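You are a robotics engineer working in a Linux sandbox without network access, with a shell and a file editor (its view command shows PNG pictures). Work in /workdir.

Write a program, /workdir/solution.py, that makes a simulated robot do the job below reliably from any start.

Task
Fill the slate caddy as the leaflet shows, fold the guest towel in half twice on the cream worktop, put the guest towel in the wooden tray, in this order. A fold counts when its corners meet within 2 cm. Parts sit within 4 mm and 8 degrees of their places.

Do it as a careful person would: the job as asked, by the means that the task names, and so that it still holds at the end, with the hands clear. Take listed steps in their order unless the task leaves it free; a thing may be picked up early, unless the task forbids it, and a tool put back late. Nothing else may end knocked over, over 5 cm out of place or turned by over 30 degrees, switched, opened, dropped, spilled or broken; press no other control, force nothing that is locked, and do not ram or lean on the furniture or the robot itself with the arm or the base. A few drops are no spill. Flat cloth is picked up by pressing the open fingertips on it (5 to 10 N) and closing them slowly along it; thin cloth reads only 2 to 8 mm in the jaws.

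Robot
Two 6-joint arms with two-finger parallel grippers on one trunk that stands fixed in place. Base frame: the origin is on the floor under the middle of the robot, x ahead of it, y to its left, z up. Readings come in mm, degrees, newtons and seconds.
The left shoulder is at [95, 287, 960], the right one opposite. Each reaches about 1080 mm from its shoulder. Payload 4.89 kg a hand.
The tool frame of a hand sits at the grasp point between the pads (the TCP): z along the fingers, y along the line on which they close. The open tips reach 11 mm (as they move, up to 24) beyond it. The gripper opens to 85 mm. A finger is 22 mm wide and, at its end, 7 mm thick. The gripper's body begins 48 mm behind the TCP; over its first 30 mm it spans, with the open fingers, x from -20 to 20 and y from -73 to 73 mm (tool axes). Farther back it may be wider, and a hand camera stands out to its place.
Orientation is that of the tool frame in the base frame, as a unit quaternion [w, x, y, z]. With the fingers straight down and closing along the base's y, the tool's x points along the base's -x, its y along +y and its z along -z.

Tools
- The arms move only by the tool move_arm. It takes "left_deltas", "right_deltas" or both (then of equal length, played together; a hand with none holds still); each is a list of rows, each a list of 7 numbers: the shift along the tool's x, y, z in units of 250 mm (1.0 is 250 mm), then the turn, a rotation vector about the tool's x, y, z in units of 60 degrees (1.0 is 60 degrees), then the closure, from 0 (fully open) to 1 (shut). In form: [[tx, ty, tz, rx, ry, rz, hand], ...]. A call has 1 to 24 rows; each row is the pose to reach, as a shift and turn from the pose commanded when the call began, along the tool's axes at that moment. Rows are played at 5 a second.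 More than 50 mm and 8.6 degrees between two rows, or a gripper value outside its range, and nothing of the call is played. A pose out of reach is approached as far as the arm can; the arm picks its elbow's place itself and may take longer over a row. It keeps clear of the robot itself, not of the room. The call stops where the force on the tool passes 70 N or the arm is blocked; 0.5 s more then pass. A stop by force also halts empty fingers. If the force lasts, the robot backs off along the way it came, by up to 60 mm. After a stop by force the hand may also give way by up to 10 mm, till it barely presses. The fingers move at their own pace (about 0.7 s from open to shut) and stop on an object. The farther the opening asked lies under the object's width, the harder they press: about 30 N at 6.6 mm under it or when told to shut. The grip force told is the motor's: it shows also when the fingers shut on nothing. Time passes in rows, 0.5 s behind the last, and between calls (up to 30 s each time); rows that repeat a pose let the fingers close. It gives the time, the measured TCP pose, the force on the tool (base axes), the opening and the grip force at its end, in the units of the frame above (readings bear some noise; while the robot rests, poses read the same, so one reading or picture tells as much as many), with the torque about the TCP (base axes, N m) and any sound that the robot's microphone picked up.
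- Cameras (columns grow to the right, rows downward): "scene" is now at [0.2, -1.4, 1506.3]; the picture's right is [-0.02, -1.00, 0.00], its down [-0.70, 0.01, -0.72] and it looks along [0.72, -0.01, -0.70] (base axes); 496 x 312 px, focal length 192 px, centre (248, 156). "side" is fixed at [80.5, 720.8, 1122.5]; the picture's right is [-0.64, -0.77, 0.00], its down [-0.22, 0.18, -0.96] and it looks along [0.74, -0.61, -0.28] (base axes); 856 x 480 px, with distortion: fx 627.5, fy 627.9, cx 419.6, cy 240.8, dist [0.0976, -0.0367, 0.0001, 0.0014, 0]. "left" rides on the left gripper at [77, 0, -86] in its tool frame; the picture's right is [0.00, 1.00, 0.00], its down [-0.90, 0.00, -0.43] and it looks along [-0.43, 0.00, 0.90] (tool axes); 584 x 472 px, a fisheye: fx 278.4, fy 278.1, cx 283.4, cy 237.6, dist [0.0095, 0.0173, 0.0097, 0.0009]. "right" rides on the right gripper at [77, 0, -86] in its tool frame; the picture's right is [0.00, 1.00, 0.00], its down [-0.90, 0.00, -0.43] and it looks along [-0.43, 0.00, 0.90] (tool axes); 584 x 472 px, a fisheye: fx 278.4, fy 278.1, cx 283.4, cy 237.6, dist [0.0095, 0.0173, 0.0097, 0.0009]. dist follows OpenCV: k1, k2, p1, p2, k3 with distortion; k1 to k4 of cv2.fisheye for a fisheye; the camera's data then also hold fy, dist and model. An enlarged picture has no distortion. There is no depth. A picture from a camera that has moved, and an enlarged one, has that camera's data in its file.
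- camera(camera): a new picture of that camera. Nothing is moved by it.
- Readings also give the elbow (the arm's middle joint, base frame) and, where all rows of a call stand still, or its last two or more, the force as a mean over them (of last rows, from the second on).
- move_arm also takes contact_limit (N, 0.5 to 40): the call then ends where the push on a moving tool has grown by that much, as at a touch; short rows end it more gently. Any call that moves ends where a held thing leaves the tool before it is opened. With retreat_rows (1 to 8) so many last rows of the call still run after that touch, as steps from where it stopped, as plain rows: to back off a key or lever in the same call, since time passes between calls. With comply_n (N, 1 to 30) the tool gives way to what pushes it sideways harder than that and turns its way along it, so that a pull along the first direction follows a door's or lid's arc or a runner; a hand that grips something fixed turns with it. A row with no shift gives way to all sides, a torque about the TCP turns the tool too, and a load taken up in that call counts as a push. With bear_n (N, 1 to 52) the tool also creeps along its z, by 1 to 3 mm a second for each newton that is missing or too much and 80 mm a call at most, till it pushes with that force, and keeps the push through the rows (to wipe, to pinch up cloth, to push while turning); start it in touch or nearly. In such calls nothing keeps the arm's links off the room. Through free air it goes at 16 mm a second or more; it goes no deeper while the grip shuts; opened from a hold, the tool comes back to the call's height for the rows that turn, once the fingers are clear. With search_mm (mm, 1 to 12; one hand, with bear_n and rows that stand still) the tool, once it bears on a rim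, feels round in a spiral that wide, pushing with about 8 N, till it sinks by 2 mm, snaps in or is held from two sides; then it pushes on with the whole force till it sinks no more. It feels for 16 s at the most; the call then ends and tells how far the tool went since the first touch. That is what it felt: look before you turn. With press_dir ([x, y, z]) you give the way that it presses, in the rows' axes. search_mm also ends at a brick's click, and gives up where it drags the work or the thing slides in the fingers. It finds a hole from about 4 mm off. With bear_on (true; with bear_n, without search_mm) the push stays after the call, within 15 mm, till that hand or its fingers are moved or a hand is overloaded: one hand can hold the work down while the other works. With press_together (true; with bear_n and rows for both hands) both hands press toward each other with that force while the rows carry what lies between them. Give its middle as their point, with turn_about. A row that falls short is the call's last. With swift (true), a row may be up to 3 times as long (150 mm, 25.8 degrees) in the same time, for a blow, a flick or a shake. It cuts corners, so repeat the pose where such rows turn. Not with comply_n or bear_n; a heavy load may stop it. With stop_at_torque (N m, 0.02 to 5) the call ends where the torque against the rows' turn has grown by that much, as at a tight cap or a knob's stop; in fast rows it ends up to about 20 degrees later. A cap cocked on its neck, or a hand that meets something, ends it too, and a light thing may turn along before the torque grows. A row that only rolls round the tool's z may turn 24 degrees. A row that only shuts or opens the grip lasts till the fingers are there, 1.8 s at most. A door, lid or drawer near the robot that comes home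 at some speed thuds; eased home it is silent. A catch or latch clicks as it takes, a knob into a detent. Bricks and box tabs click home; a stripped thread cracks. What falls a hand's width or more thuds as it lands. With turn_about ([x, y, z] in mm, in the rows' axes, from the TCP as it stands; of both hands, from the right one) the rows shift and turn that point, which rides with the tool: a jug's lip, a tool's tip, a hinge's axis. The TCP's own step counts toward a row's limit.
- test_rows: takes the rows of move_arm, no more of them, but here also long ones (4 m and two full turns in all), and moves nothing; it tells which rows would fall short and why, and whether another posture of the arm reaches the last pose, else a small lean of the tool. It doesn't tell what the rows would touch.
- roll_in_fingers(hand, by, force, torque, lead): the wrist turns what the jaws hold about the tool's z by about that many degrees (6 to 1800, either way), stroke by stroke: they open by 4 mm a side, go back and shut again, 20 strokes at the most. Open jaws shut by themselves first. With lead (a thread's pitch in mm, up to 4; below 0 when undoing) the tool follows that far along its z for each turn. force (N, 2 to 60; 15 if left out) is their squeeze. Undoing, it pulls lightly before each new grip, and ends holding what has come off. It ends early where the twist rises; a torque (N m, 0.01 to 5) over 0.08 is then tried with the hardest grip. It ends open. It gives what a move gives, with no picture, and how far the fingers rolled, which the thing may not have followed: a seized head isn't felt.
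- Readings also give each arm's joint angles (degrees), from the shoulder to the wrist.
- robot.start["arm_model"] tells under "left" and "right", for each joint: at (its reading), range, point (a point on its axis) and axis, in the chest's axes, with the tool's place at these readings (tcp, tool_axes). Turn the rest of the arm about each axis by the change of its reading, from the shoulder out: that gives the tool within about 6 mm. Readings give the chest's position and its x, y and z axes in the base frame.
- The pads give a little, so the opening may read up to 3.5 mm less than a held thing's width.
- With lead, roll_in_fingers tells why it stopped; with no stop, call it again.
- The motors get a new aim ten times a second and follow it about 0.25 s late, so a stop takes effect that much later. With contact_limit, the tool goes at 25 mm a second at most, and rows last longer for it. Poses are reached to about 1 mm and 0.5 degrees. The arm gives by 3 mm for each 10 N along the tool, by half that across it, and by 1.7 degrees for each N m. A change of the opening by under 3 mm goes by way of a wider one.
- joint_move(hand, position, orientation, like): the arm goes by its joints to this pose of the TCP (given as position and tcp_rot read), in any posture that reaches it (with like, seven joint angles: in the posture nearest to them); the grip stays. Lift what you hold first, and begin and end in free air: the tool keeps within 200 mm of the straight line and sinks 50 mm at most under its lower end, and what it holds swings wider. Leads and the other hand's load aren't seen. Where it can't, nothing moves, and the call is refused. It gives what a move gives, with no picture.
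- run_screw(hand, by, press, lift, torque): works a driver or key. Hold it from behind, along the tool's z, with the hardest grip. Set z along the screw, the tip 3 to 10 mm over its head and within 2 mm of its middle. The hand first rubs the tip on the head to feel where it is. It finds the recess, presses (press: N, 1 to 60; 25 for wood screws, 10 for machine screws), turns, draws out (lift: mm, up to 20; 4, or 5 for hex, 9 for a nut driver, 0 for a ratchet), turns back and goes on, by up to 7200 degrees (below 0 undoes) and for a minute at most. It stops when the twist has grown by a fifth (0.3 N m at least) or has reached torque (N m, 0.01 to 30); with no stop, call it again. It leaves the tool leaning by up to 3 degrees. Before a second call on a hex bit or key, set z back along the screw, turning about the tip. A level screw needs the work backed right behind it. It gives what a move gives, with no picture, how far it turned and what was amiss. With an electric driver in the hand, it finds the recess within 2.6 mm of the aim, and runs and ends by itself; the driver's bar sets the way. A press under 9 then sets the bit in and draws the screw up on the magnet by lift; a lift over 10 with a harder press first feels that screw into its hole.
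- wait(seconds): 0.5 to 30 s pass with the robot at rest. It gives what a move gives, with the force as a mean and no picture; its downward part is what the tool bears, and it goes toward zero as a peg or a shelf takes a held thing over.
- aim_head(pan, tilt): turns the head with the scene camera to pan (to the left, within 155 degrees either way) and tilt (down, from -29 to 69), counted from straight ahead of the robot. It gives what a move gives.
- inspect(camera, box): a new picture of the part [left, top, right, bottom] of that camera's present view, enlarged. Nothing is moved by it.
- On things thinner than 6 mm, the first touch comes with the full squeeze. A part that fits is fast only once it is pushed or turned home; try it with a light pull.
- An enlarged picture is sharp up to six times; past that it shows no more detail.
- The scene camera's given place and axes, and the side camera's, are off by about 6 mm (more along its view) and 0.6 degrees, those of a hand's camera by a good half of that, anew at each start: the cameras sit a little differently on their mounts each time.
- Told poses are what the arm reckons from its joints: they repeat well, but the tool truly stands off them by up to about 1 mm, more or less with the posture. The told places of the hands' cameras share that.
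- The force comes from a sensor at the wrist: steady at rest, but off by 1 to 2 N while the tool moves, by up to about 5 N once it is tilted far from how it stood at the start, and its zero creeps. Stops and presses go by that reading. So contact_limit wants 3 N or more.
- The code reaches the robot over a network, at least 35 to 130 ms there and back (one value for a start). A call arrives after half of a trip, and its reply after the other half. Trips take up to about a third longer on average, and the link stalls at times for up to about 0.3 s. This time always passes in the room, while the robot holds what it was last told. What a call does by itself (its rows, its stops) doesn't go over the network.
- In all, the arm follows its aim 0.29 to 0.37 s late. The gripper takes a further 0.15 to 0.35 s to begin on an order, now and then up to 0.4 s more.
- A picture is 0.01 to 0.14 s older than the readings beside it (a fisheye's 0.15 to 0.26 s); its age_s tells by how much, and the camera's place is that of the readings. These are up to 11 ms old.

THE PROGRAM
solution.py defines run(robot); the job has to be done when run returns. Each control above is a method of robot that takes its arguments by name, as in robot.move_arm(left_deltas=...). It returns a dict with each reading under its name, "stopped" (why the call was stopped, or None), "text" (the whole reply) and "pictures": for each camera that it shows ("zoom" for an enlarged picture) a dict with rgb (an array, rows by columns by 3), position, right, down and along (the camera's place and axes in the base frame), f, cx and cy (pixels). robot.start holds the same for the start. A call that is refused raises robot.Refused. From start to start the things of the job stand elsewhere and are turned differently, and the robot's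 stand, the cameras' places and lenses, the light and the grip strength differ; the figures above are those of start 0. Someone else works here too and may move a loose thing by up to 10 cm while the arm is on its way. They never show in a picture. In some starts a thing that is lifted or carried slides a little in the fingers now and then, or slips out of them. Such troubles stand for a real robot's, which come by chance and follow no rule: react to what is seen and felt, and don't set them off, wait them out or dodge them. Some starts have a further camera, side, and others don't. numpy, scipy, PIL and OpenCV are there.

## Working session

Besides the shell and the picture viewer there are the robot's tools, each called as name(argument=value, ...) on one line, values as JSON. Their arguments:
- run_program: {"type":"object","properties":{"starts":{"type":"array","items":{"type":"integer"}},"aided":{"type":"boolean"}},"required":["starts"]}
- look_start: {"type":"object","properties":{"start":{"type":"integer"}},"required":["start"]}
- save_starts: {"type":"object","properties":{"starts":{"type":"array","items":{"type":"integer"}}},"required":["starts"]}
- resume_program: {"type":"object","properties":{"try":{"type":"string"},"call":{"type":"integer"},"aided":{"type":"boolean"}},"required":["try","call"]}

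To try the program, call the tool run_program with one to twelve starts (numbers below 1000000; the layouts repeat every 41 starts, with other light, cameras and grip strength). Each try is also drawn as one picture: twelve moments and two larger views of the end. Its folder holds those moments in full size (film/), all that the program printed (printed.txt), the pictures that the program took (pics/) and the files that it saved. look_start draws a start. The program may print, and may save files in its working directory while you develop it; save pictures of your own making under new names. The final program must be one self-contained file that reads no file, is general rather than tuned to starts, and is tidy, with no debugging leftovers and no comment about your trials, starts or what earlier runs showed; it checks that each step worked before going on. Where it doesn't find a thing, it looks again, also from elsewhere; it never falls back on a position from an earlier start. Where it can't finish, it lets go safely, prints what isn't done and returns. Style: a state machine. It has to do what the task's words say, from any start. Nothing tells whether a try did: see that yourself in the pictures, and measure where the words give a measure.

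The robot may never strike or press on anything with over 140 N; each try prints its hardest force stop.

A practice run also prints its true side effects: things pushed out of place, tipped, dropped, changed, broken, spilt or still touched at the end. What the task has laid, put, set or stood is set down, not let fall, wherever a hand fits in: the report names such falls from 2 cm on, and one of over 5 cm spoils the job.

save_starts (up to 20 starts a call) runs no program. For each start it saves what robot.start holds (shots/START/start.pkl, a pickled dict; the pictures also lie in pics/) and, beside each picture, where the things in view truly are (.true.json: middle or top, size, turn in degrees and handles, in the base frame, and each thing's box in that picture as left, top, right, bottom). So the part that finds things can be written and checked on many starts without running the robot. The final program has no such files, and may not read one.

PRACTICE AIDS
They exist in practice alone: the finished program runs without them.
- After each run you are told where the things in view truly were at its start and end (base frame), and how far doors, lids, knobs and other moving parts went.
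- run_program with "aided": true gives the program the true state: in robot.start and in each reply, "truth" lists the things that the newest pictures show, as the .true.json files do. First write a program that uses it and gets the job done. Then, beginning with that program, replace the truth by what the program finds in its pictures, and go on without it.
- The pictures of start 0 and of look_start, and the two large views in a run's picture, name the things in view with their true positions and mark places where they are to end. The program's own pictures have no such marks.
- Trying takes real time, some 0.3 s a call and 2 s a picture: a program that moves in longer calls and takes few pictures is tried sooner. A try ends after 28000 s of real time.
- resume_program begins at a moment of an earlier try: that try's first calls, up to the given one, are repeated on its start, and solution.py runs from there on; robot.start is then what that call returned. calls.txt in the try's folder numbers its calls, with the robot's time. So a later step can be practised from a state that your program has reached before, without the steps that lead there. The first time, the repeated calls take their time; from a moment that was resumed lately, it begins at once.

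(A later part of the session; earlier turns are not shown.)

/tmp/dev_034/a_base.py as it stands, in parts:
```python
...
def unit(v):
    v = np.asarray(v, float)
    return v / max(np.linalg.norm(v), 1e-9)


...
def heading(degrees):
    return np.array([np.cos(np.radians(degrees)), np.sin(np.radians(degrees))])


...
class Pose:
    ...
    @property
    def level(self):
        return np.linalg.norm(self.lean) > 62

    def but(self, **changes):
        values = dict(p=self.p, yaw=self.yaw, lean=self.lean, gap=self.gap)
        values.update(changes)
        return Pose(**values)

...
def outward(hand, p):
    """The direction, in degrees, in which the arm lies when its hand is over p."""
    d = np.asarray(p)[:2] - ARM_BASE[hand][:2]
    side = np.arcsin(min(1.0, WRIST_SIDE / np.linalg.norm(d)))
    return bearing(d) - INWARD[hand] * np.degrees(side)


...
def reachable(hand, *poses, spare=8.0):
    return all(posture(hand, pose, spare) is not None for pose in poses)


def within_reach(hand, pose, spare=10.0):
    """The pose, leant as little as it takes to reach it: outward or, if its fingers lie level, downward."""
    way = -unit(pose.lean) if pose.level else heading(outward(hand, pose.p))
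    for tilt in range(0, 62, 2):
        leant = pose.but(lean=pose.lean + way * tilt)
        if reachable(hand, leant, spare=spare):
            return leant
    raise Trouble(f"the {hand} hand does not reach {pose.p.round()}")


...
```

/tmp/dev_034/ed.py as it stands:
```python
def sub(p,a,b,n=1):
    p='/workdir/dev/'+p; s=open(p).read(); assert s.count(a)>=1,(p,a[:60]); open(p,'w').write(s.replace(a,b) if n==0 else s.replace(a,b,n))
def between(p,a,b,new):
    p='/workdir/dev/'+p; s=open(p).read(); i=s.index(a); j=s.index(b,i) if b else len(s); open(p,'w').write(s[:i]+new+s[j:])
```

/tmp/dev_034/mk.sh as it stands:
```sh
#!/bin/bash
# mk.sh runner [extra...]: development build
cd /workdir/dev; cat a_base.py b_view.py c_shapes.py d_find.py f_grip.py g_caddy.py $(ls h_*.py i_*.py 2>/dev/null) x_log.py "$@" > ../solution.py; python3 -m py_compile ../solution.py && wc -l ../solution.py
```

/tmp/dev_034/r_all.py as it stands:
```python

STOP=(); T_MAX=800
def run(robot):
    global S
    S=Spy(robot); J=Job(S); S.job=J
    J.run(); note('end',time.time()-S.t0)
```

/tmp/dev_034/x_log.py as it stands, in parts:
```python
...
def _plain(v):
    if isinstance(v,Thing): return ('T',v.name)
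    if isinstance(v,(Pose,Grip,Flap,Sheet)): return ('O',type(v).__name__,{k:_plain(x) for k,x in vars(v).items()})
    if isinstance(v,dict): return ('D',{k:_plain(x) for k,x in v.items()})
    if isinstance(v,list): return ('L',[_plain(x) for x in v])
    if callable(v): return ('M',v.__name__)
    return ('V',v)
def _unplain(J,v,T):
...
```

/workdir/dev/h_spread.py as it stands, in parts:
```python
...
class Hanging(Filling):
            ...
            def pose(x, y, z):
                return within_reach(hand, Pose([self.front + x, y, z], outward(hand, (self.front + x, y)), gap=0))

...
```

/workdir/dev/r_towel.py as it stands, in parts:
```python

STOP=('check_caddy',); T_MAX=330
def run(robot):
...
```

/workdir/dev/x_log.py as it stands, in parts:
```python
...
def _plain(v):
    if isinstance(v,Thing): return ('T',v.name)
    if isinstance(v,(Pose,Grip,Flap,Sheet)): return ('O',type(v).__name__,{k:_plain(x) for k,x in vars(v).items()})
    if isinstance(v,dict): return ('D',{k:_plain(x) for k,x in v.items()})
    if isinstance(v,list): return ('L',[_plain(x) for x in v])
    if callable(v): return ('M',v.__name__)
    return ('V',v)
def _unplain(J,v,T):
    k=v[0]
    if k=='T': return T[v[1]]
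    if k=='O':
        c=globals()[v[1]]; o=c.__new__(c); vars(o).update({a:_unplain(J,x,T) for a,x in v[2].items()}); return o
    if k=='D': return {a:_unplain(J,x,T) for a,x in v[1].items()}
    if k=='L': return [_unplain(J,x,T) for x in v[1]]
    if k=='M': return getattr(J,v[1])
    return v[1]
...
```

```bash
cd /workdir/dev; cat g_caddy.py
```

```text
# ----------------------------------------------------------------------------
# States: surveying the worktop and filling the caddy
# ----------------------------------------------------------------------------

PARK = {"left": Pose([300, 740, 1060], 50), "right": Pose([330, -660, 1060], -30)}
READY = {"left": Pose([540, 300, 1060]), "right": Pose([540, -300, 1060])}
FILLER = "left"


class Scene:
    """What is known of the things, and the means to learn more and to move."""

    def __init__(self, robot):
        self.robot, self.arms = robot, Arms(robot)
        self.eyes = Eyes(robot, self.arms)
        self.caddy, self.tray, self.leaflet, self.worktop = Caddy(), Tray(), Leaflet(), Worktop()
        self.parts = [Thing("dental kit", (18, 30, 85), 0.5), Thing("soap", (24, 46, 60), 1.5),
                      *map(Bottle, ("shower gel", "lotion", "conditioner", "shampoo"))]
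        self.seated = []
        self.cloth = np.zeros((1, 3))
        self.surveyed, self.folds, self.stowed = False, 0, False

    def things(self, *but):
        """The rigid things whose places are known."""
        return [thing for thing in (self.caddy, self.tray, self.leaflet, *self.parts)
                if thing.p is not None and thing not in but]

    def seat(self, part):
        """Where the part's foot belongs."""
        return self.caddy.world(self.caddy.seat(self.parts.index(part)))

    def settle_seated(self):
        self.caddy.fill({self.parts.index(part): part for part in self.seated})
        for part in self.seated:
            part.p, part.R = self.seat(part), self.caddy.R

    def track_caddy(self, views):
        """Seeks the caddy in views that show most of it."""
        trust = track(views, self.caddy, self.things(*self.seated))
        self.settle_seated()
        note('track caddy',trust,S.err(self.caddy)) #dev
        return trust > SURE

    def follow_caddy(self, view):
        """Measures the caddy in a close view. Returns whether it is still about where it was."""
        before = self.caddy.p, self.caddy.R
        trust = follow([view], self.caddy, self.things(*self.seated), least=0.1)
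        note(' caddy',trust,'moved',dist(before[0],self.caddy.p),S.err(self.caddy)) #dev
        if trust < 0.88:
            self.caddy.p, self.caddy.R = before
        self.settle_seated()
        return trust >= 0.88

    def travel(self, goals, z=TRAVEL_Z, **options):
        """Moves hands to their goals over the tops of the things, and lets them come to rest."""
        ways = {}
        for hand, goal in goals.items():
            now = self.arms.aim[hand]
            ways[hand] = [within_reach(hand, pose.lifted(max(pose.p[2], z))) for pose in (now, goal)] + [goal]
        stopped = self.arms.move(ways, hold=2, **options)
        if stopped:
            raise Trouble(stopped)

    def park(self, *hands):
        """Takes the hands out of the head's view; one that lies level first backs off and rights itself."""
        for hand in hands or HANDS:
            now = self.arms.aim[hand]
            if now.level:
                way = [within_reach(hand, now.backed(45).lifted(max(z, now.backed(45).p[2]))) for z in (0, 880)]
                self.arms.move({hand: way + [READY[hand].but(gap=now.gap)]}, step=30)
        self.travel({hand: PARK[hand].but(gap=self.arms.aim[hand].gap) for hand in hands or HANDS}, z=1000)


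class Survey(Scene):
    def overlook(self):
        """Looks over the whole worktop with the head and finds the caddy and the tray again. Returns the view."""
        self.park()
        view = self.eyes.worktop()
        S.keep('stock',view) #dev
        track([view], self.tray, self.things())
        if not self.track_caddy([view]):
            self.look_around(self.caddy)
            self.settle_seated()
            self.park()
        return view

    def survey(self):
        """Finds the caddy and the tray with the head."""
        self.park()
        self.eyes.aim_head(pan=0, tilt=42)
        view = self.eyes.worktop()
        self.eyes.area = worktop_area(view)
        for thing in (self.caddy, self.tray):
            trust = find([view], thing, self.things())
            note('coarse',thing.name,trust,S.err(thing)) #dev
            if trust < 0.35:
                thing.p = None
                self.look_around(thing)
        return self.calibrate_hands

    def look_around(self, thing):
        """Seeks a thing with the hands' cameras, from one place after another."""
        for hand, x, y, yaw in (("left", 760, 480, 0), ("left", 760, 220, 0), ("right", 760, -60, 0),
                                ("right", 760, -360, 0), ("left", 800, 330, 70), ("left", 800, 400, -70)):
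            self.park(*(other for other in HANDS if other != hand))
            self.travel({hand: within_reach(hand, Pose([x, y, 1000], yaw))})
            before = thing.p, thing.R
            trust = find([self.eyes.hand(hand)], thing, self.things())
            note('look_around',thing.name,trust,S.err(thing)) #dev
            if trust > SURE:
                return
            thing.p, thing.R = before
        thing.p = None
        raise Trouble(f"the {thing.name} is nowhere to be seen")

    def calibrate_hands(self):
        """Learns how each hand's camera sits from several views of the caddy or the tray."""
        targets = {"left": self.caddy, "right": self.tray}
        views = {hand: [] for hand in HANDS}
        for dx, dy, z, yaw in ((-10, 0, 1000, 0), (-20, -30, 910, -80), (-10, 0, 930, 0), (-20, 30, 910, 80)):
            self.travel({hand: within_reach(hand, Pose(at(thing.middle[:2] + (dx, dy), z), yaw))
                         for hand, thing in targets.items()}, z=z)
            for hand, thing in targets.items():
                views[hand].append(self.eyes.hand(hand))
                if len(views[hand]) == 1:
                    find(views[hand], thing, self.things())
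        for hand, thing in targets.items():
            camera, slide = self.eyes.cameras[hand], slider(thing)

            def place(x):
                slide(x[:3])
                camera.error = x[3:]

            _, matches = fit([(view, thing) for view in views[hand]], place, [4, 4, 1] + [4] * 3 + [0.4] * 3,
                          (12, 7, 4, 2, 1.5, 1.5))
            note('cal',hand,camera.error,[m.support() for m in matches],S.err(thing)) #dev
            if min(match.support() for match in matches) < LIKELY:
                camera.error = np.zeros(6)
                return self.survey
        self.measure_front(views["left"][:1] + views["right"])
        return self.calibrate_head

    def measure_front(self, views):
        """Finds the worktop's front edge, which shows against the floor from above."""
        def support(x):
            self.worktop.put_front(x)
            return sum(Match(view, self.worktop, 1.5).support() for view in views)

        rough = max(np.arange(-25.0, 60.0, 1.5) + self.eyes.area[0, 0], key=support)
        fit([(view, self.worktop) for view in views], lambda x: self.worktop.put_front(rough + x[0]), [3.0], (2, 1.5))
        self.eyes.area = np.array([[self.worktop.front, self.eyes.area[0, 1]], self.eyes.area[1]])
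        note('front',self.worktop.front) #dev

    def calibrate_head(self):
        """Learns how the head's camera sits from what the hands have measured."""
        self.park()
        view, camera = self.eyes.worktop(), self.eyes.cameras["scene"]
        known = (self.caddy, self.tray)
        places = [(thing.p, thing.R) for thing in known]
        for thing in known:
            find([view], thing, [], thing.R[:, 0])
        seen = view.project(np.vstack([thing.world(thing.inside()) for thing in known]))
        for thing, place in zip(known, places):
            thing.p, thing.R = place
        points, spread = np.vstack([thing.world(thing.inside()) for thing in known]), np.repeat([7.0, 0.6], 3)

        def misfit(x):
            camera.error = x
            return np.r_[(view.project(points) - seen).ravel() / 4, x / spread]

        rough = least_squares(misfit, np.zeros(6)).x
        _, matches = fit([(view, thing) for thing in (*known, self.worktop)],
                      lambda x: setattr(camera, "error", rough + x), spread, (6, 4, 2, 1.5, 1.5))
        note('cal head',camera.error,[m.support() for m in matches]) #dev
        if min(match.support() for match in matches[:2]) < LIKELY:
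            camera.error = np.zeros(6)
            return self.survey
        self.read_leaflet(view)
        self.note_parts(view)
        self.surveyed = True
        return self.choose_part

    def read_leaflet(self, view):
        """Puts the bottles in the order that the leaflet's strip shows, counted from the slots."""
        if find([view], self.leaflet, self.things()) < 0.4:
            self.look_around(self.leaflet)
        close = self.eyes.zoom(self.leaflet.world(self.leaflet.on_sheet(-60, 80)), 420)
        trust = track([close], self.leaflet, self.things())
        around = 7.5 * heading(np.arange(0, 360, 20))
        rings = [self.leaflet.world(self.leaflet.on_sheet(y + around[0], 50.5 + around[1])) for y in Leaflet.RINGS]
        tints = [unit(close.sample(close.project(points), close.tints)[:, :2].mean(axis=0)) for points in rings]
        self.parts[2:] = max(permutations(self.parts[2:]), key=lambda order: sum(
            unit(TINTS[part.name]) @ tint for part, tint in zip(order, tints)))
        note('leaflet',trust,S.err(self.leaflet),[p.name for p in self.parts[2:]],[unit(TINTS[p.name])@t for p,t in zip(self.parts[2:],tints)]) #dev

    def note_parts(self, view):
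        """Updates the places of the cloth and of the parts that are not in the caddy; the pale soap comes last."""
        for pixels in patches(view.coloured("towel") & view.work_area)[:1]:
            self.cloth = view.on_level(pixels[::20], TABLE_Z + 15)
        for part in sorted(self.parts, key=lambda part: part.name == "soap"):
            if part not in self.seated:
                trust = track([view], part, self.things())
                note(' part',part.name,trust,S.err(part)) #dev
                if trust < LIKELY:
                    part.p = None


class Filling(Survey):
    RIM = 20.0
    grip = axes = spot = None

    @property
    def part(self):
        """The part whose turn it is."""
        return next((part for part in self.parts if part not in self.seated), None)

    def take_stock(self):
        self.note_parts(self.overlook())
        return self.choose_part

    def choose_part(self):
        if self.part is None:
            return self.check_caddy
        if self.part.p is None:
            self.look_around(self.part)
        return self.pick_part

    def plan(self):
        """Chooses a grip that takes the part to its seat or, failing that, to a spot from which to take it anew."""
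        part, others = self.part, self.things(self.part)
        cost, self.grip, axes = plan_grip(FILLER, part, self.seat(part), like_axes(part, self.caddy.R), others)
        if self.grip is None:
            spot, ways = self.free_spot()
            cost, self.grip, axes = min((plan_grip(FILLER, part, spot, ways, others, flat) for flat in (False, True)),
                                        key=lambda plan: plan[0])
            note('via spot',spot) #dev
        if self.grip is None:
            raise Trouble(f"there is no way to take the {part.name}")
        pose = self.grip.hand_pose(FILLER, part.p, axes)
        note('plan',part.name,cost,'lean',pose.lean,'yaw',pose.yaw) #dev
        return pose

    def free_spot(self):
        """A spot on the bare worktop, in easy reach and far from the things, and the ways to stand there."""
        (front, _), (_, left) = self.eyes.area
        spots = np.mgrid[front + 70:840:15, 50:left - 80:15, TABLE_Z:TABLE_Z + 1].reshape(3, -1).T
        room = np.min([thing.room(spots) for thing in self.things(self.part)]
                      + [cdist(spots, self.cloth).min(axis=1)], axis=0)
        spot = spots[np.argmax(np.minimum(room, 110) - 0.05 * np.abs(spots[:, 0] - 740))]
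        return spot, [spin(outward(FILLER, spot) + yaw) for yaw in range(0, 360, 30)]

    def hover(self):
        """Brings the hand over the part till a picture from there shows it in place. Returns the pose to grip it."""
        part = self.part
        for _ in range(4):
            self.travel({FILLER: self.plan().moved(UP * HOVER)})
            view, planned = self.eyes.hand(FILLER), part.middle
            trust = track([view], part, self.things())
            note('hover',trust,'moved',dist(part.middle,planned),S.err(part)); S.keep('hover '+part.name,view,trust<0.85 or dist(part.middle,planned)>10) #dev
            if trust < LIKELY:
                break
            if dist(part.middle, planned) < 10:
                pose, now = self.plan(), self.arms.aim[FILLER]
                if dist(pose.p[:2], now.p[:2]) < 10 and abs(pose.yaw - now.yaw) < 35:
                    return pose
        part.p = None
        return None

    def pick_part(self):
        arms, pose = self.arms, self.hover()
        if pose is None:
            return self.take_stock
        arms.move({FILLER: [pose.moved(UP * 70), pose.moved(UP * 58)]})
        if arms.move({FILLER: pose}, contact_limit=4):
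            note('pick touched',arms.aim[FILLER].p-pose.p,S.err(self.part)) #dev
            arms.move({FILLER: pose.moved(UP * HOVER)})
            return self.take_stock
        arms.move({FILLER: pose.but(gap=0)})
        note('closed',arms.width(FILLER),arms.force(FILLER),'off',arms.aim[FILLER].p-pose.p,S.err(self.part)) #dev
        if not self.holding():
            arms.move({FILLER: pose})
            arms.move({FILLER: pose.moved(UP * HOVER)})
            return self.take_stock
        stopped = arms.move({FILLER: [pose.but(gap=0).moved(UP * rise) for rise in (8, HOVER)]}, step=30, hold=1)
        return self.carry_part if self.holding() and not stopped else self.recover_part

    def holding(self):
        return -5 < self.arms.width(FILLER) - self.grip.width < 2.5

    def carried_to(self, p, R):
        return self.grip.hand_pose(FILLER, p, R).but(gap=0)

    def over_seat(self, height):
        return self.carried_to(self.seat(self.part) + UP * height, self.caddy.R @ self.axes)

    def height_over_seat(self):
        self.grip.carry(self.part, self.arms.measured(FILLER))
        return self.part.p[2] - self.seat(self.part)[2]

    def carry_part(self):
        """Takes the held part over its seat, if the grip allows it to go in."""
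        part = self.part
        _, R = best_axes(FILLER, self.grip, self.seat(part), like_axes(part, self.caddy.R), self.things(part))
        if R is None:
            return self.stand_part
        self.axes = self.caddy.R.T @ R
        self.travel({FILLER: within_reach(FILLER, self.over_seat(100))})
        return self.insert_part

    def check_grip(self, view, may_slide=True):
        """Measures how the part lies between the fingers, where it may have slid and turned."""
        part, grip, pose = self.part, self.grip, self.arms.measured(FILLER)
        p, R = grip.p, grip.R
        ways = np.array([np.cross([0, 1, 0], R[:, 2]), [0, 1, 0], R[:, 2]])

        def place(x):
            swing = turn([0, x[3], 0])
            grip.p, grip.R = swing @ (p + x[:3] @ ways), swing @ R
            grip.carry(part, pose)

        def attempt(slide, spread):
            start = np.array([0, 0, slide, 0])
            x, (match,) = refit([(view, part)], lambda x: place(start + x), spread, self.things())
            return match.snugness() + 2 * match.support(), match.support(), start + x

        best = attempt(0.0, (2.0, 0.3, 0.001, 3.0))
        if may_slide:
            slid = max((attempt(slide, (3.0, 0.5, 4.0, 6.0)) for slide in (-3.0, -8.0, -15.0)), key=lambda a: a[0])
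            if slid[2][2] < -2.7 and slid[0] > best[0] + 0.1:
                best = slid
        place(best[2])
        note(' in hand',best[2],best[1],best[0],'err',S.err(part)) #dev
        return best[1] > 0.5

    def line_up(self, may_slide=True):
        """Measures the caddy and the held part. Returns the state that deals with what is amiss, or None."""
        if not self.holding():
            return self.recover_part
        self.grip.carry(self.part, self.arms.measured(FILLER))
        view = self.eyes.hand(FILLER)
        S.keep('insert '+self.part.name,view,True) #dev
        if not self.check_grip(view, may_slide):
            return self.stand_part
        return None if self.follow_caddy(view) else self.seek_caddy

    def seek_caddy(self):
        """Takes the held part out of the head's view and finds the caddy again."""
        (front, _), (_, left) = self.eyes.area
        now = self.arms.aim[FILLER]
        aside = Pose([front + 90, min(left - 70, 620), TRAVEL_Z], 0, (0, 0), now.gap)
        self.travel({FILLER: aside})
        self.grip.carry(self.part, self.arms.measured(FILLER))
        view = self.eyes.worktop()
        S.keep('seek caddy',view) #dev
        if not self.holding():
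            return self.recover_part
        return self.carry_part if self.track_caddy([view]) else self.stand_part

    def insert_part(self):
        """Lines the part up by eye and lowers it; from the rim it lines it up anew, and at last it feels its way."""
        arms = self.arms
        for height in (self.RIM + 14, self.RIM + 3):
            remedy = self.line_up()
            if remedy:
                return remedy
            arms.move({FILLER: self.over_seat(height)}, step=25, hold=2)
        for attempt in range(3):
            arms.move({FILLER: self.over_seat(-7)}, contact_limit=5)
            if attempt and self.height_over_seat() > 7:
                press = (arms.aim[FILLER].R.T @ -UP).tolist()
                arms.move({FILLER: arms.aim[FILLER]}, rows=3, bear_n=8, search_mm=4, press_dir=press)
            height = self.height_over_seat()
            note('down',self.part.p-self.seat(self.part),arms.force(FILLER),S.err(self.part)) #dev
            if height < 7 or not self.holding():
                return self.release_part
            on_rim = abs(height - self.RIM) < 6
            if on_rim:
                self.grip.p = self.grip.p + self.grip.R[:, 2] * (self.RIM - 0.3 - height)
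            remedy = self.line_up(may_slide=not on_rim)
            arms.move({FILLER: arms.aim[FILLER].moved(UP * (self.RIM + 3 - min(height, self.RIM)))})
            if remedy:
                return remedy
            arms.move({FILLER: self.over_seat(self.RIM + 3)}, hold=2)
        return self.stand_part

    def let_go(self):
        pose = self.arms.aim[FILLER].but(gap=min(self.grip.width + 14, FULL_OPENING))
        self.arms.move({FILLER: pose})
        self.arms.move({FILLER: pose.moved(UP * 45)}, step=30)
        self.arms.move({FILLER: within_reach(FILLER, pose.moved(UP * HOVER))}, hold=2)

    def is_seated(self, view, part):
        """Whether the view shows the part upright in its seat."""
        seat, R = self.seat(part), self.caddy.R

        def place(x):
            part.p, part.R = seat + x[:3], turn([x[3], x[4], 0]) @ R

        x, matches = refit([(view, part)], place, (0.5, 0.5, 3.0, 1.0, 1.0), self.things())
        note(' seated?',part.name,x,matches[0].support(),matches[0].share_in_view,likeness(view,part,self.things()),S.err(part)) #dev
        return (matches[0].support() > LIKELY and likeness(view, part, self.things()) > 0.25
                and np.linalg.norm(x[:3]) < 4.5 and np.hypot(*x[3:]) < 6)

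    def confirm(self, part):
        """Looks at a seated part from close above, and strikes it off if it does not sit right."""
        view = self.eyes.hand(FILLER)
        S.keep('seated '+part.name,view,False) #dev
        self.follow_caddy(view)
        if not self.is_seated(view, part):
            self.seated.remove(part)
            part.p = None
        self.settle_seated()
        return part in self.seated

    def release_part(self):
        part = self.part
        self.let_go()
        self.seated.append(part)
        self.settle_seated()
        return self.choose_part if self.confirm(part) else self.take_stock

    def stand_part(self):
        """Stands the part on a free spot, to take it anew."""
        part, (spot, ways) = self.part, self.free_spot()
        _, R = best_axes(FILLER, self.grip, spot, ways, self.things(part))
        if R is None:
            raise Trouble(f"there is no way to put the {part.name} down")
        self.travel({FILLER: self.carried_to(spot + UP * 60, R)})
        if not self.holding():
            return self.recover_part
        self.check_grip(self.eyes.hand(FILLER))
        self.arms.move({FILLER: self.carried_to(spot + UP * 35, R)})
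        self.arms.move({FILLER: self.carried_to(spot - UP * 10, R)}, contact_limit=4)
        part.rest(spot[:2], R)
        self.let_go()
        return self.take_stock

    def recover_part(self):
        """Goes on after a mishap: with the part if it is still held, else by looking for it."""
        self.arms.wait(1.0)
        now = self.arms.aim[FILLER]
        note('RECOVER',self.arms.width(FILLER),self.part and S.err(self.part)) #dev
        self.arms.move({FILLER: within_reach(FILLER, now.lifted(max(now.p[2], 880)))}, step=25)
        return self.carry_part if self.grip and self.holding() and now.gap == 0 else self.take_stock

    def check_caddy(self):
        """Checks each part with the head and, where that leaves a doubt, with the hand's camera."""
        view = self.overlook()
        for part in self.parts:
            good = self.is_seated(view, part)
            self.settle_seated()
            if not good:
                above = at(self.seat(part), 885)
                self.travel({FILLER: within_reach(FILLER, Pose(above, outward(FILLER, above)))})
                if not self.confirm(part):
                    return self.take_stock
        return None if self.stowed else self.examine_towel
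```

```bash
cd /workdir/dev; cat b_view.py d_find.py f_grip.py
```

```text
# ----------------------------------------------------------------------------
# Cameras
# ----------------------------------------------------------------------------
TABLE_Z = 740.0
WORK_AREA = np.array([[540.0, -640.0], [1250.0, 820.0]])

# Each colour as log(red / green) and log(blue / green), less those of the worktop.
TINTS = {"dental kit": (-0.53, -0.33), "soap": (0.0, -0.03), "shower gel": (-0.95, 0.03),
         "lotion": (0.35, 0.12), "conditioner": (0.26, 0.62), "shampoo": (0.2, -0.95),
         "caddy": (-0.08, 0.13), "leaflet": (-0.08, 0.13), "tray": (0.37, -0.34),
         "towel": (-0.35, 0.33), "worktop": (0.0, 0.0)}


class Camera:
    """What is learnt of a camera: how it is shifted and turned on its mount, and the worktop's colour in it."""

    def __init__(self):
        self.error = np.zeros(6)
        self.white = None


class View:
    """A picture with its camera, the arms as screens before it, and the area (two corners) where things can be."""

    def __init__(self, camera, picture, screens=(), area=WORK_AREA):
        self.camera, self.screens, self.area = camera, list(screens), area
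        self.rgb = picture["rgb"]
        self.told_origin = np.array(picture["position"], float)
        along = unit(picture["along"])
        right = unit(np.cross(picture["down"], along))
        self.told_axes = np.column_stack([right, np.cross(along, right), along])
        self.focal = np.array([picture["f"], picture.get("fy", picture["f"])])
        self.middle = np.array([picture["cx"], picture["cy"]]) - 0.5
        self.fisheye = np.array(picture["dist"][:4]) if picture.get("model") == "fisheye" else None
        self.size = np.array(self.rgb.shape[1::-1])
        self.smooth = cv2.GaussianBlur(self.rgb.astype(np.float32), (0, 0), 0.7)
        if camera.white is None:
            camera.white = self.worktop_colour()

    def worktop_colour(self):
        """The commonest colour among the lighter ones on the worktop."""
        pixels = self.project(np.mgrid[660:950:8, -500:550:8, TABLE_Z:TABLE_Z + 1].reshape(3, -1).T)
        colours = self.sample(pixels[self.shows(pixels)]) + 4
        green = np.percentile(colours[:, 1], 60)
        colours = colours[colours[:, 1] > 0.8 * green]
        return np.median(colours / colours[:, 1:2], axis=0) * green - 4

    @property
    def origin(self):
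        return self.told_origin + self.told_axes @ self.camera.error[:3]

    @property
    def axes(self):
        return self.told_axes @ turn(self.camera.error[3:])

    def bent(self, angle):
        return angle * (1 + sum(k * angle ** (2 * i + 2) for i, k in enumerate(self.fisheye)))

    def project(self, points):
        v = (np.asarray(points, float) - self.origin) @ self.axes
        if self.fisheye is None:
            flat = v[..., :2] / np.maximum(v[..., 2:], 1.0)
        else:
            off = np.linalg.norm(v[..., :2], axis=-1, keepdims=True) + 1e-9
            flat = v[..., :2] / off * self.bent(np.arctan2(off, v[..., 2:]))
        return flat * self.focal + self.middle

    def rays(self, pixels):
        flat = (np.asarray(pixels, float) - self.middle) / self.focal
        off = np.linalg.norm(flat, axis=-1, keepdims=True) + 1e-9
        if self.fisheye is None:
            angle = np.arctan(off)
        else:
            angles = np.linspace(0, 1.6, 400)
            angle = np.interp(off, self.bent(angles), angles)
        return np.concatenate([flat / off * np.sin(angle), np.cos(angle)], axis=-1) @ self.axes.T

    def on_level(self, pixels, z):
        """Where these pixels lie if they are at the height z."""
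        rays = self.rays(pixels)
        return self.origin + rays * (z - self.origin[2]) / np.minimum(rays[..., 2:], -1e-3)

    def shows(self, pixels, margin=3.0):
        inside = np.all((pixels > margin) & (pixels < self.size - 1 - margin), axis=-1)
        if self.fisheye is not None:
            inside &= np.linalg.norm((pixels - self.middle) / self.focal, axis=-1) < 1.05
        return inside

    def sample(self, pixels, image=None):
        image = self.smooth if image is None else image
        flat = np.asarray(pixels, np.float32).reshape(-1, 2)
        padded = np.resize(flat, (-(-len(flat) // 512) or 1, 512, 2))
        values = cv2.remap(image, padded, None, cv2.INTER_LINEAR, borderMode=cv2.BORDER_REPLICATE)
        return values.reshape(-1, *image.shape[2:])[:len(flat)].reshape(*np.shape(pixels)[:-1], *image.shape[2:])

    def grain(self, p):
        """The size of a pixel at this place, in mm."""
        return dist(p, self.origin) / self.focal[0]

    @cached_property
    def tints(self):
        """Each pixel's two tints, and the log of its brightness against the worktop's."""
        logs = np.log((cv2.GaussianBlur(self.smooth, (0, 0), 0.7) + 4) / (self.camera.white + 4))
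        return np.dstack([logs[..., 0] - logs[..., 1], logs[..., 2] - logs[..., 1], logs.mean(axis=2)])

    def coloured(self, name):
        """The pixels that have this thing's colour."""
        tint, light = np.array(TINTS[name]), self.tints[..., 2]
        strength = np.linalg.norm(tint)
        if name == "worktop":
            return np.all(np.abs(self.tints[..., :2]) < (0.035, 0.05), axis=2) & (light > -0.4)
        if name == "soap":
            return np.all(np.abs(self.tints[..., :2] - tint) < (0.07, 0.09), axis=2) & (light > -1.0)
        along, aside = self.tints[..., :2] @ unit(tint), np.abs(self.tints[..., :2] @ across(unit(tint)))
        if strength < 0.2:
            return (along > 0.04) & (along < 0.24) & (aside < 0.08) & (light < -0.3)
        return (along > min(0.55 * strength, 0.25)) & (aside < 0.02 + 0.25 * along) & (light > -2.0)

    def past_arms(self, overhang):
        """The pixels that look past the arms at the area where things can be, or so far before its front."""
        pixels = np.mgrid[2:self.size[1]:4, 2:self.size[0]:4][::-1].transpose(1, 2, 0)
        spots = self.on_level(pixels, TABLE_Z + 5)
        low, high = self.area[0] - (overhang, 0), self.area[1]
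        mask = self.shows(pixels) & np.all((spots[..., :2] > low) & (spots[..., :2] < high), axis=2)
        for screen in self.screens:
            mask[mask] = ~screen.hides(self.origin, spots[mask])
        return cv2.resize(mask.astype(np.uint8), tuple(self.size), interpolation=cv2.INTER_NEAREST) > 0

    @cached_property
    def work_area(self):
        return self.past_arms(0.0)

    @cached_property
    def edge_field(self):
        """The sharp edges as vectors of twice their angle, nearly 1 long where they stand out of the grain."""
        logs = np.log(self.smooth + 25)
        logs -= cv2.GaussianBlur(logs, (0, 0), 3.5)
        gx, gy = (cv2.Sobel(logs, cv2.CV_32F, *order) / 8 for order in ((1, 0), (0, 1)))
        field = np.dstack([(gx * gx - gy * gy).mean(axis=2), (2 * gx * gy).mean(axis=2)])
        field = cv2.GaussianBlur(field, (0, 0), 0.8)
        power = np.linalg.norm(field, axis=2, keepdims=True)
        return (field / (power + 10 * np.percentile(power[self.rgb.min(axis=2) > 30], 35) + 1e-6)).astype(np.float32)


# ----------------------------------------------------------------------------
# Finding things
# ----------------------------------------------------------------------------

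SURE, LIKELY = 0.78, 0.6


def grown(mask, pixels):
    disc = cv2.getStructuringElement(cv2.MORPH_ELLIPSE, (2 * abs(pixels) + 1,) * 2)
    return (cv2.dilate if pixels > 0 else cv2.erode)(mask.astype(np.uint8), disc) > 0


def patches(mask, join=2):
    """The pixels (column, row) of each patch in a mask, the largest first."""
    labels, count = ndimage.label(grown(mask, join))
    sizes = np.bincount(labels[mask], minlength=count + 1)
    return [np.argwhere((labels == k) & mask)[:, ::-1] for k in np.argsort(-sizes)[:12] if k and sizes[k]]


def covered(view, things):
    """The pixels within the outlines of these things."""
    mask = np.zeros(view.rgb.shape[:2], np.uint8)
    for thing in things:
        outline = view.project(thing.world(thing.edges(thing.own(view.origin))[:, :3]))
        cv2.fillConvexPoly(mask, cv2.convexHull(np.clip(outline, -2000, 4000).astype(np.int32)), 1)
    return grown(mask, 3)


def hints(view, thing, others):
    """Patches of pixels that hint at the thing's place: its colour or, for the soap, corners on the bare worktop."""
    known = [other for other in others if other is not thing and other.p is not None]
    colour = view.coloured(thing.name) & view.work_area
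    if thing.name != "soap":
        colour &= ~covered(view, [other for other in known if TINTS[other.name] == TINTS[thing.name]])
        return patches(grown(grown(colour, -1), 1), join=3 if thing.large else 5)[:8]
    field = view.edge_field * (grown(grown(colour, 1), -3) & ~covered(view, known))[..., None]
    strength = np.linalg.norm(field, axis=2, keepdims=True)
    radius = 14 / view.grain(view.on_level(view.middle, TABLE_Z + 40))
    corners = (cv2.GaussianBlur(strength ** 2, (0, 0), radius)
               - np.linalg.norm(cv2.GaussianBlur(field * strength, (0, 0), radius), axis=2))
    peaks = np.argwhere((corners == ndimage.maximum_filter(corners, int(3 * radius))) & (corners > 0.01))
    return [peak[None, ::-1] for peak in sorted(peaks, key=lambda peak: -corners[tuple(peak)])[:8]]


def search(view, field, colour, thing, spot, turns, step):
    """Tries the thing at these orientations all round a spot. Returns the best (score, xy, axes) for each."""
    shifts = np.mgrid[-42:43:step, -42:43:step, 0:1].reshape(3, -1).T[:, None]
    guesses = []
    for R in turns:
        thing.rest(spot, R)
        thing.rest(2 * spot - thing.world(thing.inside()).mean(axis=0)[:2], R)
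        edges = thing.edges(thing.own(view.origin))
        edges = edges[::max(1, len(edges) // 50)]
        points = thing.world(edges[:, :3])
        ways, lengths = normals(view, points, edges[:, 3:] @ R.T)
        scores = np.sum(view.sample(view.project(points + shifts), field) * doubled(ways), axis=2) @ lengths
        filled = view.sample(view.project(thing.world(thing.inside()) + shifts), colour).mean(axis=1)
        scores *= np.minimum(filled + 0.2, 0.7) / (0.7 * lengths.sum())
        guesses.append((scores.max(), (thing.middle + shifts[scores.argmax(), 0])[:2], R))
    return sorted(guesses, key=lambda guess: -guess[0])


def likeness(view, thing, others):
    """How much of the thing's inside has its colour, counting what is in view and not under the towel."""
    points = thing.world(thing.inside())
    pixels = view.project(points)
    open_to_view = view.shows(pixels) & ~hidden(view, points, thing, others)
    open_to_view &= view.sample(pixels, view.coloured("towel").astype(np.float32)) < 0.5
    colour = view.sample(pixels[open_to_view], view.coloured(thing.name).astype(np.float32))
    return float((colour.sum() + 0.5) / (len(colour) + 1))


def follow(views, thing, others, fitter=refit, least=0.15):
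    """Fits the thing from where it is thought to rest. Returns how well the views bear it out, up to 1.

    The mark is lowered where less than the share least of the thing is in view.
    """
    twist = 1e-3 if isinstance(thing, Bottle) and thing.standing else 5.0
    _, matches = fitter([(view, thing) for view in views], slider(thing), (5.0, 5.0, twist), others=others)
    shares = np.array([match.share_in_view for match in matches])
    marks = [match.support() * min(1.0, 0.2 + likeness(match.view, thing, others) / 0.4) for match in matches]
    return float(shares @ marks / max(shares.sum(), least))


def orientations(thing, stance, spots):
    """The orientations to try; a large thing lies nearly along the spots of its colour."""
    if thing.large:
        _, sides, angle = cv2.minAreaRect(spots)
        angle += 90 * ((sides[1] > sides[0]) != (thing.size[1] > thing.size[0]))
        yaws = [angle + flip + off for flip in (0, 180) for off in np.arange(-6, 7, 1.5) if 100 < max(sides) < 500]
    elif isinstance(thing, Bottle):
        yaws = [0.0] if stance[2, 2] > 0.9 else np.arange(0, 360, 8)
    else:
        yaws = np.arange(0, 180, 7.5)
    return [spin(yaw) @ stance for yaw in yaws]


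def guesses(view, thing, others, way):
    """Likely places (xy, axes) of the thing, a few for each hint; its x points roughly along way, if that is given."""
    colour = view.coloured(thing.name).astype(np.float32)
    clues = hints(view, thing, others)
    if thing.p is not None and view.shows(view.project(thing.middle)):
        clues.insert(0, view.project(thing.world(thing.inside())))
    for pixels in clues:
        found = []
        for stance in thing.stances():
            thing.rest((0, 0), stance)
            level = thing.world(thing.inside())[:, 2].mean()
            spots = view.on_level(pixels, level)[:, :2].astype(np.float32)
            spot = np.array(cv2.minAreaRect(spots)[0])
            grain = view.grain(at(spot, level))
            step = max(2.5, 1.5 * grain)
            field = cv2.GaussianBlur(view.edge_field, (0, 0), 0.3 * step / grain)
            turns = [R for R in orientations(thing, stance, spots) if way is None or R[:, 0] @ way > 0]
            best = search(view, field, colour, thing, spot, turns, step)
            found += [(xy, R) for score, xy, R in best[:12 if thing.large else 4] if score > 0.15]
        yield found


def find(views, thing, others, way=None):
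    """Seeks the thing all over the views and leaves it at the best place. Returns how sure that is, up to 1."""
    best, sure = (0.0, thing.p, thing.R), 0.0
    for view in views:
        _, thing.p, thing.R = best
        for places in guesses(view, thing, others, way):
            for xy, R in places:
                thing.rest(xy, R)
                trust = follow(views, thing, others, fit, least=0.5)
                merit = trust * (1.0 if thing.standing else 0.85)
                if merit > best[0]:
                    best, sure = (merit, thing.p, thing.R), trust
            if sure > 0.85:
                break
    _, thing.p, thing.R = best
    return sure


def track(views, thing, others):
    """Fits the thing where it was or, if it is not there, seeks it. Returns how sure its place is."""
    before = thing.p, thing.R
    best = (follow(views, thing, others, least=0.4) if thing.p is not None else 0.0, thing.p, thing.R)
    if best[0] < (0.93 if thing.large else SURE):
        thing.p, thing.R = before
        trust = find(views, thing, others, thing.R[:, 0] if thing.large and thing.p is not None else None)
        if trust > best[0] + 0.02:
            best = (trust, thing.p, thing.R)
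    thing.p, thing.R = best[1:] if best[0] >= LIKELY else before
    return best[0]


def worktop_area(view):
    """The corners of the part of the worktop that is within the work area."""
    grid = np.mgrid[500:1000:2, WORK_AREA[0, 1]:WORK_AREA[1, 1]:2, TABLE_Z:TABLE_Z + 1][..., 0].transpose(1, 2, 0)
    pixels = view.project(grid)
    bare = view.shows(pixels) & (view.sample(pixels, view.coloured("worktop").astype(np.float32)) > 0.5)
    cells = patches(grown(grown(bare, -3), 3), join=0)
    if not cells or len(cells[0]) < 40000:
        raise Trouble("the worktop is not in view")
    x, y = grid[cells[0][:, 1], cells[0][:, 0], :2].T
    return np.array([[np.percentile(x, 1.5) - 5, y.min()], [WORK_AREA[1, 0], y.max()]])


def mosaic(pictures):
    """Joins enlarged pictures that were taken from one place."""
    scale = np.array([pictures[0]["f"] / picture["f"] for picture in pictures])
    corners = -scale[:, None] * [(picture["cx"], picture["cy"]) for picture in pictures]
    sizes = scale[:, None] * [picture["rgb"].shape[1::-1] for picture in pictures]
    low = corners.min(axis=0)
    size = np.floor((corners + sizes).max(axis=0) - low).astype(int)
    rgb = np.zeros((size[1], size[0], 3), np.uint8)
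    for picture, k, corner in zip(pictures, scale, corners):
        shift = corner - low + (k - 1) / 2
        cv2.warpAffine(picture["rgb"], np.array([[k, 0, shift[0]], [0, k, shift[1]]]), tuple(size), rgb,
                       cv2.INTER_NEAREST if k == 1 and not np.any(shift % 1) else cv2.INTER_LINEAR, cv2.BORDER_TRANSPARENT)
    return dict(pictures[0], rgb=rgb, cx=-low[0], cy=-low[1])


class Eyes:
    """Takes pictures as views."""

    def __init__(self, robot, arms):
        self.robot, self.arms = robot, arms
        self.cameras = {name: Camera() for name in ("scene", *HANDS)}
        self.wide, self.area = None, WORK_AREA

    def view(self, camera, picture):
        screens = [Limbs(hand, self.arms.measured(hand)) for hand in HANDS]
        return View(self.cameras[camera], picture, screens, self.area)

    def hand(self, hand):
        return self.view(hand, self.robot.camera(camera=hand)["pictures"][hand])

    def aim_head(self, pan, tilt):
        self.robot.aim_head(pan=pan, tilt=tilt)
        self.wide = self.view("scene", self.robot.camera(camera="scene")["pictures"]["scene"])

    def enlarge(self, middle, width):
        size = self.wide.size * min(1.0, max(width / self.wide.size[0], 1 / 6))
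        low = np.clip(middle - size / 2, 0, self.wide.size - size).astype(int)
        box = [*low.tolist(), *(low + size.astype(int)).tolist()]
        return self.robot.inspect(camera="scene", box=box)["pictures"]["zoom"]

    def zoom(self, p, width):
        """The head's view of a place, so many mm wide."""
        depth = (p - self.wide.origin) @ self.wide.axes[:, 2]
        return self.view("scene", self.enlarge(self.wide.project(p), width * self.wide.focal[0] / depth))

    def worktop(self):
        """The head's view of the whole work area."""
        width = 0.62 * self.wide.focal[0]
        right, left = (self.wide.project([700.0, y, TABLE_Z + 40]) for y in WORK_AREA[:, 1])
        row = self.wide.project([830.0, 0.0, TABLE_Z + 20])[1]
        columns = np.linspace(left[0] + width / 2, right[0] - width / 2, int((right[0] - left[0]) / (width - 4)) + 1)
        return self.view("scene", mosaic([self.enlarge(np.array([column, row]), width) for column in columns]))


# ----------------------------------------------------------------------------
# Choosing how to hold a part
# ----------------------------------------------------------------------------

HOVER = 85.0
TRAVEL_Z = 925.0


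def hand_points(pose):
    """Points on the outside of the fingers, the gripper's body and its camera."""
    half = pose.gap / 2
    points = [(a * wide, side * (half + b * thick), z)
              for z, wide, thick in ((tip_length(pose.gap), 11, 7), (8, 11, 8), (-4, 11, 10), (-16, 11, 16),
                                     (-30, 14, 26), (-48, 20, 33))
              for a in (-1, 0, 1) for b in (0, 0.5, 1) for side in (-1, 1)]
    points += [(x, y, z) for x in (-20, 20) for y in range(-60, 61, 20) for z in (-48, -75)]
    points += [(*(42 * heading(angle)), z) for angle in range(0, 360, 30) for z in (-90, -130, -170)]
    points += [CAMERA_ON_HAND + (x, y, z) for x in (-20, 0, 20) for y in (-20, 0, 20) for z in (-20, 8)]
    return np.array(points) @ pose.R.T + pose.p


def room_for(pose, things):
    """The least distance from the hand to the worktop and to these things."""
    points = hand_points(pose)
    return min([points[:, 2].min() - TABLE_Z] + [thing.room(points).min() for thing in things])


class Grip:
    """How a part lies in the hand: its foot p and its axes R in the tool's frame."""

    def __init__(self, part, height, pitch, flat=False):
        self.R = (spin(90 * flat) @ turn([0, pitch, 0]) @ FINGERS_DOWN).T
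        self.p = -self.R @ (UP * height)
        self.width = part.size[0 if flat else 1]

    def hand_pose(self, hand, p, R):
        """The pose at which the hand holds the part with its foot at p and with the axes R."""
        tool = R @ self.R.T
        pose = Pose.from_matrix(p - tool @ self.p, tool, min(self.width + 17, FULL_OPENING))
        return pose.but(yaw=unwound(hand, pose.p, pose.yaw))

    def carry(self, part, pose):
        part.p, part.R = pose.p + pose.R @ self.p, pose.R @ self.R


def like_axes(part, R):
    """The axes that leave the part looking as it does with R."""
    return [R @ spin(twist) for twist in range(0, 360, 15 if isinstance(part, Bottle) else 180)]


def best_axes(hand, grip, p, choices, things):
    """Of these axes for a part at p, those at which the hand is most at ease: (cost, axes)."""
    best = (np.inf, None)
    for R in choices:
        pose = grip.hand_pose(hand, p, R)
        cost = np.linalg.norm(pose.lean) / 8 + (abs(pose.yaw - outward(hand, pose.p)) / 100) ** 2
        if cost < best[0] and abs(pose.R[2, 1]) < 0.05 and reachable(hand, pose, pose.moved(UP * HOVER)):
            room = min(room_for(pose.moved(UP * rise), things) for rise in (0, 20, 40))
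            cost += max(0.0, 9 - room) ** 2 / 8
            if room > 2.5 and cost < best[0]:
                best = (cost, R)
    return best


def plan_grip(hand, part, goal, goal_choices, things, flat=False):
    """The best way to take the part to the goal: (cost, grip, its axes here)."""
    best = (np.inf, None, None)
    high, low = min(part.size[2] - 8, 56.0), min(part.size[2] - 16, 48.0)
    for pitch in sorted(range(-90, 91, 5), key=abs):
        for height in (high, low):
            extra = 0.5 * (height == low)
            if abs(pitch) / 8 + extra >= best[0]:
                continue
            grip = Grip(part, height, pitch, flat)
            there, _ = best_axes(hand, grip, goal, goal_choices, things)
            if there + extra < best[0]:
                here, axes = best_axes(hand, grip, part.p, like_axes(part, part.R), things)
                if here + there + extra < best[0]:
                    best = (here + there + extra, grip, axes)
    return best
```

```bash
cd /workdir/dev; python3 - <<'E'
from ed import *
sub('x_log.py',"(Pose,Grip,Flap,Sheet)","(Pose,Grip,Flap,Sheet,Corner)")
sub('x_log.py',"    if callable(v): return ('M',v.__name__)","    if isinstance(v,tuple): return ('U',[_plain(x) for x in v])\n    if callable(v): return ('M',v.__name__)")
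sub('x_log.py',"    if k=='M': return","    if k=='U': return tuple(_unplain(J,x,T) for x in v[1])\n    if k=='M': return")
sub('a_base.py','''    """The pose, leant as little as it takes to reach it: outward or, if its fingers lie level, downward."""
    way = -unit(pose.lean) if pose.level else heading(outward(hand, pose.p))
    for tilt in range(0, 62, 2):
        leant = pose.but(lean=pose.lean + way * tilt)
        if reachable(hand, leant, spare=spare):
            return leant
''','''    """The pose, leant as little as it takes to reach it: outward, unless its fingers lie level, or else downward."""
    ways = [heading(outward(hand, pose.p))] * (pose.slant < 62) + [-unit(pose.lean)]
    for way in ways:
        for tilt in range(0, 62, 2):
            leant = pose.but(lean=pose.lean + way * tilt)
            if reachable(hand, leant, spare=spare):
                return leant
''')
sub('a_base.py','''    def level(self):
        return np.linalg.norm(self.lean) > 62''','''    def slant(self):
        return np.linalg.norm(self.lean)''')
sub('g_caddy.py','''if now.level:''','''if now.slant > 45:''')
sub('g_caddy.py','one that lies level first','one that slants first')
sub('r_towel.py','T_MAX=330','T_MAX=520')
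sub('r_all.py','T_MAX=800','T_MAX=1100')
E
grep -n "\.level\|pinched\|\.tail\|hand_overs" [a-i]_*.py h_*.py; ./mk.sh r_towel.py; cat folds.py states.sh seek.sh
```

```text
h_spread.py:127:        raise Trouble("the towel cannot be pinched where it lies")
h_spread.py:127:        raise Trouble("the towel cannot be pinched where it lies")
2502 ../solution.py
# folds.py run: true corner gaps at each stage
import sys,re,glob,numpy as np
for f in sorted(glob.glob(f'/workdir/runs/{sys.argv[1]}*/log.txt')):
    out=[]; st=''
    for l in open(f):
        if 'STATE' in l: st=l.split()[-1]
        m=re.search(r'towel (sheet|held down|laid|down) (\[\[.*\]\]) open (\S+)',l)
        if '] ears' in l: out.append('\n   ears '+l.split('ears')[1].strip())
        if m and m[1]=='sheet':
            C=np.array(eval(m[2].replace(' ',',')),float)
            if float(m[3])>0.38:
                prs=[(0,1),(3,2)]; d=[(C[a]-C[b])*(1 if C[a][2]>C[b][2] else -1) for a,b in prs]; d=d if C[0][1]>C[3][1] else d[::-1]
                out.append('F1 '+' '.join(f'({x[0]:.0f},{x[1]:.0f})' for x in d))
            else:
                C=C[np.argsort(C[:,2])]; D=C-C[0]
                out.append(('T ' if st=='check_tray' else 'F2 ')+''.join(f'({x[0]:.0f},{x[1]:.0f})' for x in D[1:])+f' z{D[3,2]:.0f} max{max(np.hypot(*(a-b)[:2]) for a in C for b in C):.0f}')
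    print(f.split('/')[-2],' | '.join(out))
#!/bin/bash
for d in /workdir/runs/$1_*; do echo "$(basename $d | cut -c5-): $(grep -E 'STATE|stretched|EXC' $d/log.txt | sed -E 's/^\[([0-9]+) ([0-9]+)s\] STATE (.*)/\3/; s/.*stretched ([0-9]+).*/\1/; s/.*EXC.*/EXC/' | sed -E 's/_towel|_flap//; s/calibrate_.*|survey//; s/hand_over/HO/; s/fold_lengthwise/F1/; s/fold_across/F2/; s/check_fold/chk/; s/stretch/st/; s/raise//' | tr '\n' ' ' | tr -s ' ')"; done
#!/bin/bash
# seek.sh logfile...: compact trace of the spreading
for f in "$@"; do echo "== $f"; awk '/STATE lay_towel/{exit} {print}' $f | grep -E "\] tip |TAKE|stretched|STOP|look yaw|  flap|SHORT|STATE (drop|recover|pull)|widths" | sed -E 's/ +/ /g; s/look yaw//; s/holds //; s/^\[[0-9]+ /[/' | awk '{k=$2; if (k ~ /^-?[0-9]+\/[0-9]+$/) { b=($0~/B\(/?"*":"") ($0~/x\(/?"x":""); if (k==last) {printf "%s", (b==""?".":b); next}; last=k; printf " |%s %s %s %s%s", k,(h!=$3?$3:""),$5,$6,b; h=$3; next}; if (k=="flap") {printf " {%s dir%.0f db%.0f d%.0f}", $1,$(NF-6),$(NF-8),$(NF-10); last=""; next}; print ""; print substr($0,1,110); last=""; h=""}' | grep -v '^$'; done
```

run_program(starts=[18,20], aided=true)

```text
start 18: the program ran to its end; ended at 0 s after 0 calls; force stops 0; side effects: none; picture: runs/036_start18/film.png
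truly, at the start (base frame, mm): slate caddy middle [791.0, 136.0, 753.0], turned 79.0 degrees; mini shampoo middle [795.0, 412.0, 780.0], turned -44.0 degrees; mini conditioner middle [961.0, 276.0, 780.0], turned 162.0 degrees; mini lotion middle [668.0, 376.0, 780.0], turned -26.0 degrees; mini shower gel middle [879.0, 234.0, 780.0], turned 123.0 degrees; guest soap middle [872.0, 316.0, 770.0], turned -121.0 degrees; dental kit middle [667.0, 279.0, 782.0], turned -18.0 degrees; guest towel middle [728.0, -157.0, 762.0], its own corners [[787.0, -92.0, 743.0], [674.0, -168.0, 743.0], [632.0, -246.0, 750.0], [816.0, -139.0, 743.0]], 26% lying open; cream worktop top [955.0, -100.0, 740.0], turned -90.0 degrees; towel tray top [770.0, -435.0, 746.0], turned -90.0 degrees
truly, at the end (base frame, mm): slate caddy middle [791.0, 136.0, 753.0], turned 79.0 degrees; mini shampoo middle [795.0, 412.0, 780.0], turned -44.0 degrees; mini conditioner middle [961.0, 276.0, 780.0], turned 162.0 degrees; mini lotion middle [668.0, 376.0, 780.0], turned -26.0 degrees; mini shower gel middle [879.0, 234.0, 780.0], turned 123.0 degrees; guest soap middle [872.0, 316.0, 770.0], turned -121.0 degrees; dental kit middle [667.0, 279.0, 782.0], turned -18.0 degrees; guest towel middle [728.0, -157.0, 762.0], its own corners [[787.0, -92.0, 743.0], [674.0, -168.0, 743.0], [632.0, -246.0, 750.0], [816.0, -139.0, 743.0]], 26% lying open; cream worktop top [955.0, -100.0, 740.0], turned -90.0 degrees; towel tray top [770.0, -435.0, 746.0], turned -90.0 degrees
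survey: can't multiply sequence by non-int of type 'numpy.bool'
survey: can't multiply sequence by non-int of type 'numpy.bool'
survey: can't multiply sequence by non-int of type 'numpy.bool'
survey: can't multiply sequence by non-int of type 'numpy.bool'
The hands could not be cleared: can't multiply sequence by non-int of type 'numpy.bool'
Not done: the dental kit is not in the caddy; the soap is not in the caddy; the shower gel is not in the caddy; the lotion is not in the caddy; the conditioner is not in the caddy; the shampoo is not in the caddy; the towel is not folded twice; the towel is not in the tray.

start 20: the program ran to its end; ended at 0 s after 0 calls; force stops 0; side effects: none; picture: runs/036_start20/film.png
truly, at the start (base frame, mm): slate caddy middle [813.0, 189.0, 753.0], turned -92.0 degrees; mini shampoo middle [940.0, 330.0, 780.0], turned -19.0 degrees; mini conditioner middle [828.0, 268.0, 780.0], turned -120.0 degrees; mini lotion middle [793.0, 385.0, 780.0], turned 164.0 degrees; mini shower gel middle [736.0, 344.0, 780.0], turned -173.0 degrees; guest soap middle [847.0, 109.0, 770.0], turned -35.0 degrees; dental kit middle [668.0, 328.0, 782.0], turned -141.0 degrees; guest towel middle [769.0, -98.0, 762.0], its own corners [[766.0, -7.0, 743.0], [733.0, -140.0, 743.0], [760.0, -237.0, 764.0], [829.0, -25.0, 744.0]], 26% lying open; cream worktop top [955.0, -100.0, 740.0], turned -90.0 degrees; towel tray top [770.0, -435.0, 746.0], turned -90.0 degrees
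truly, at the end (base frame, mm): slate caddy middle [813.0, 189.0, 753.0], turned -92.0 degrees; mini shampoo middle [940.0, 330.0, 780.0], turned -19.0 degrees; mini conditioner middle [828.0, 268.0, 780.0], turned -120.0 degrees; mini lotion middle [793.0, 385.0, 780.0], turned 164.0 degrees; mini shower gel middle [736.0, 344.0, 780.0], turned -173.0 degrees; guest soap middle [847.0, 109.0, 770.0], turned -35.0 degrees; dental kit middle [668.0, 328.0, 782.0], turned -141.0 degrees; guest towel middle [769.0, -98.0, 762.0], its own corners [[766.0, -7.0, 743.0], [733.0, -140.0, 743.0], [760.0, -237.0, 764.0], [829.0, -25.0, 744.0]], 26% lying open; cream worktop top [955.0, -100.0, 740.0], turned -90.0 degrees; towel tray top [770.0, -435.0, 746.0], turned -90.0 degrees
survey: can't multiply sequence by non-int of type 'numpy.bool'
survey: can't multiply sequence by non-int of type 'numpy.bool'
survey: can't multiply sequence by non-int of type 'numpy.bool'
survey: can't multiply sequence by non-int of type 'numpy.bool'
The hands could not be cleared: can't multiply sequence by non-int of type 'numpy.bool'
Not done: the dental kit is not in the caddy; the soap is not in the caddy; the shower gel is not in the caddy; the lotion is not in the caddy; the conditioner is not in the caddy; the shampoo is not in the caddy; the towel is not folded twice; the towel is not in the tray.
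```

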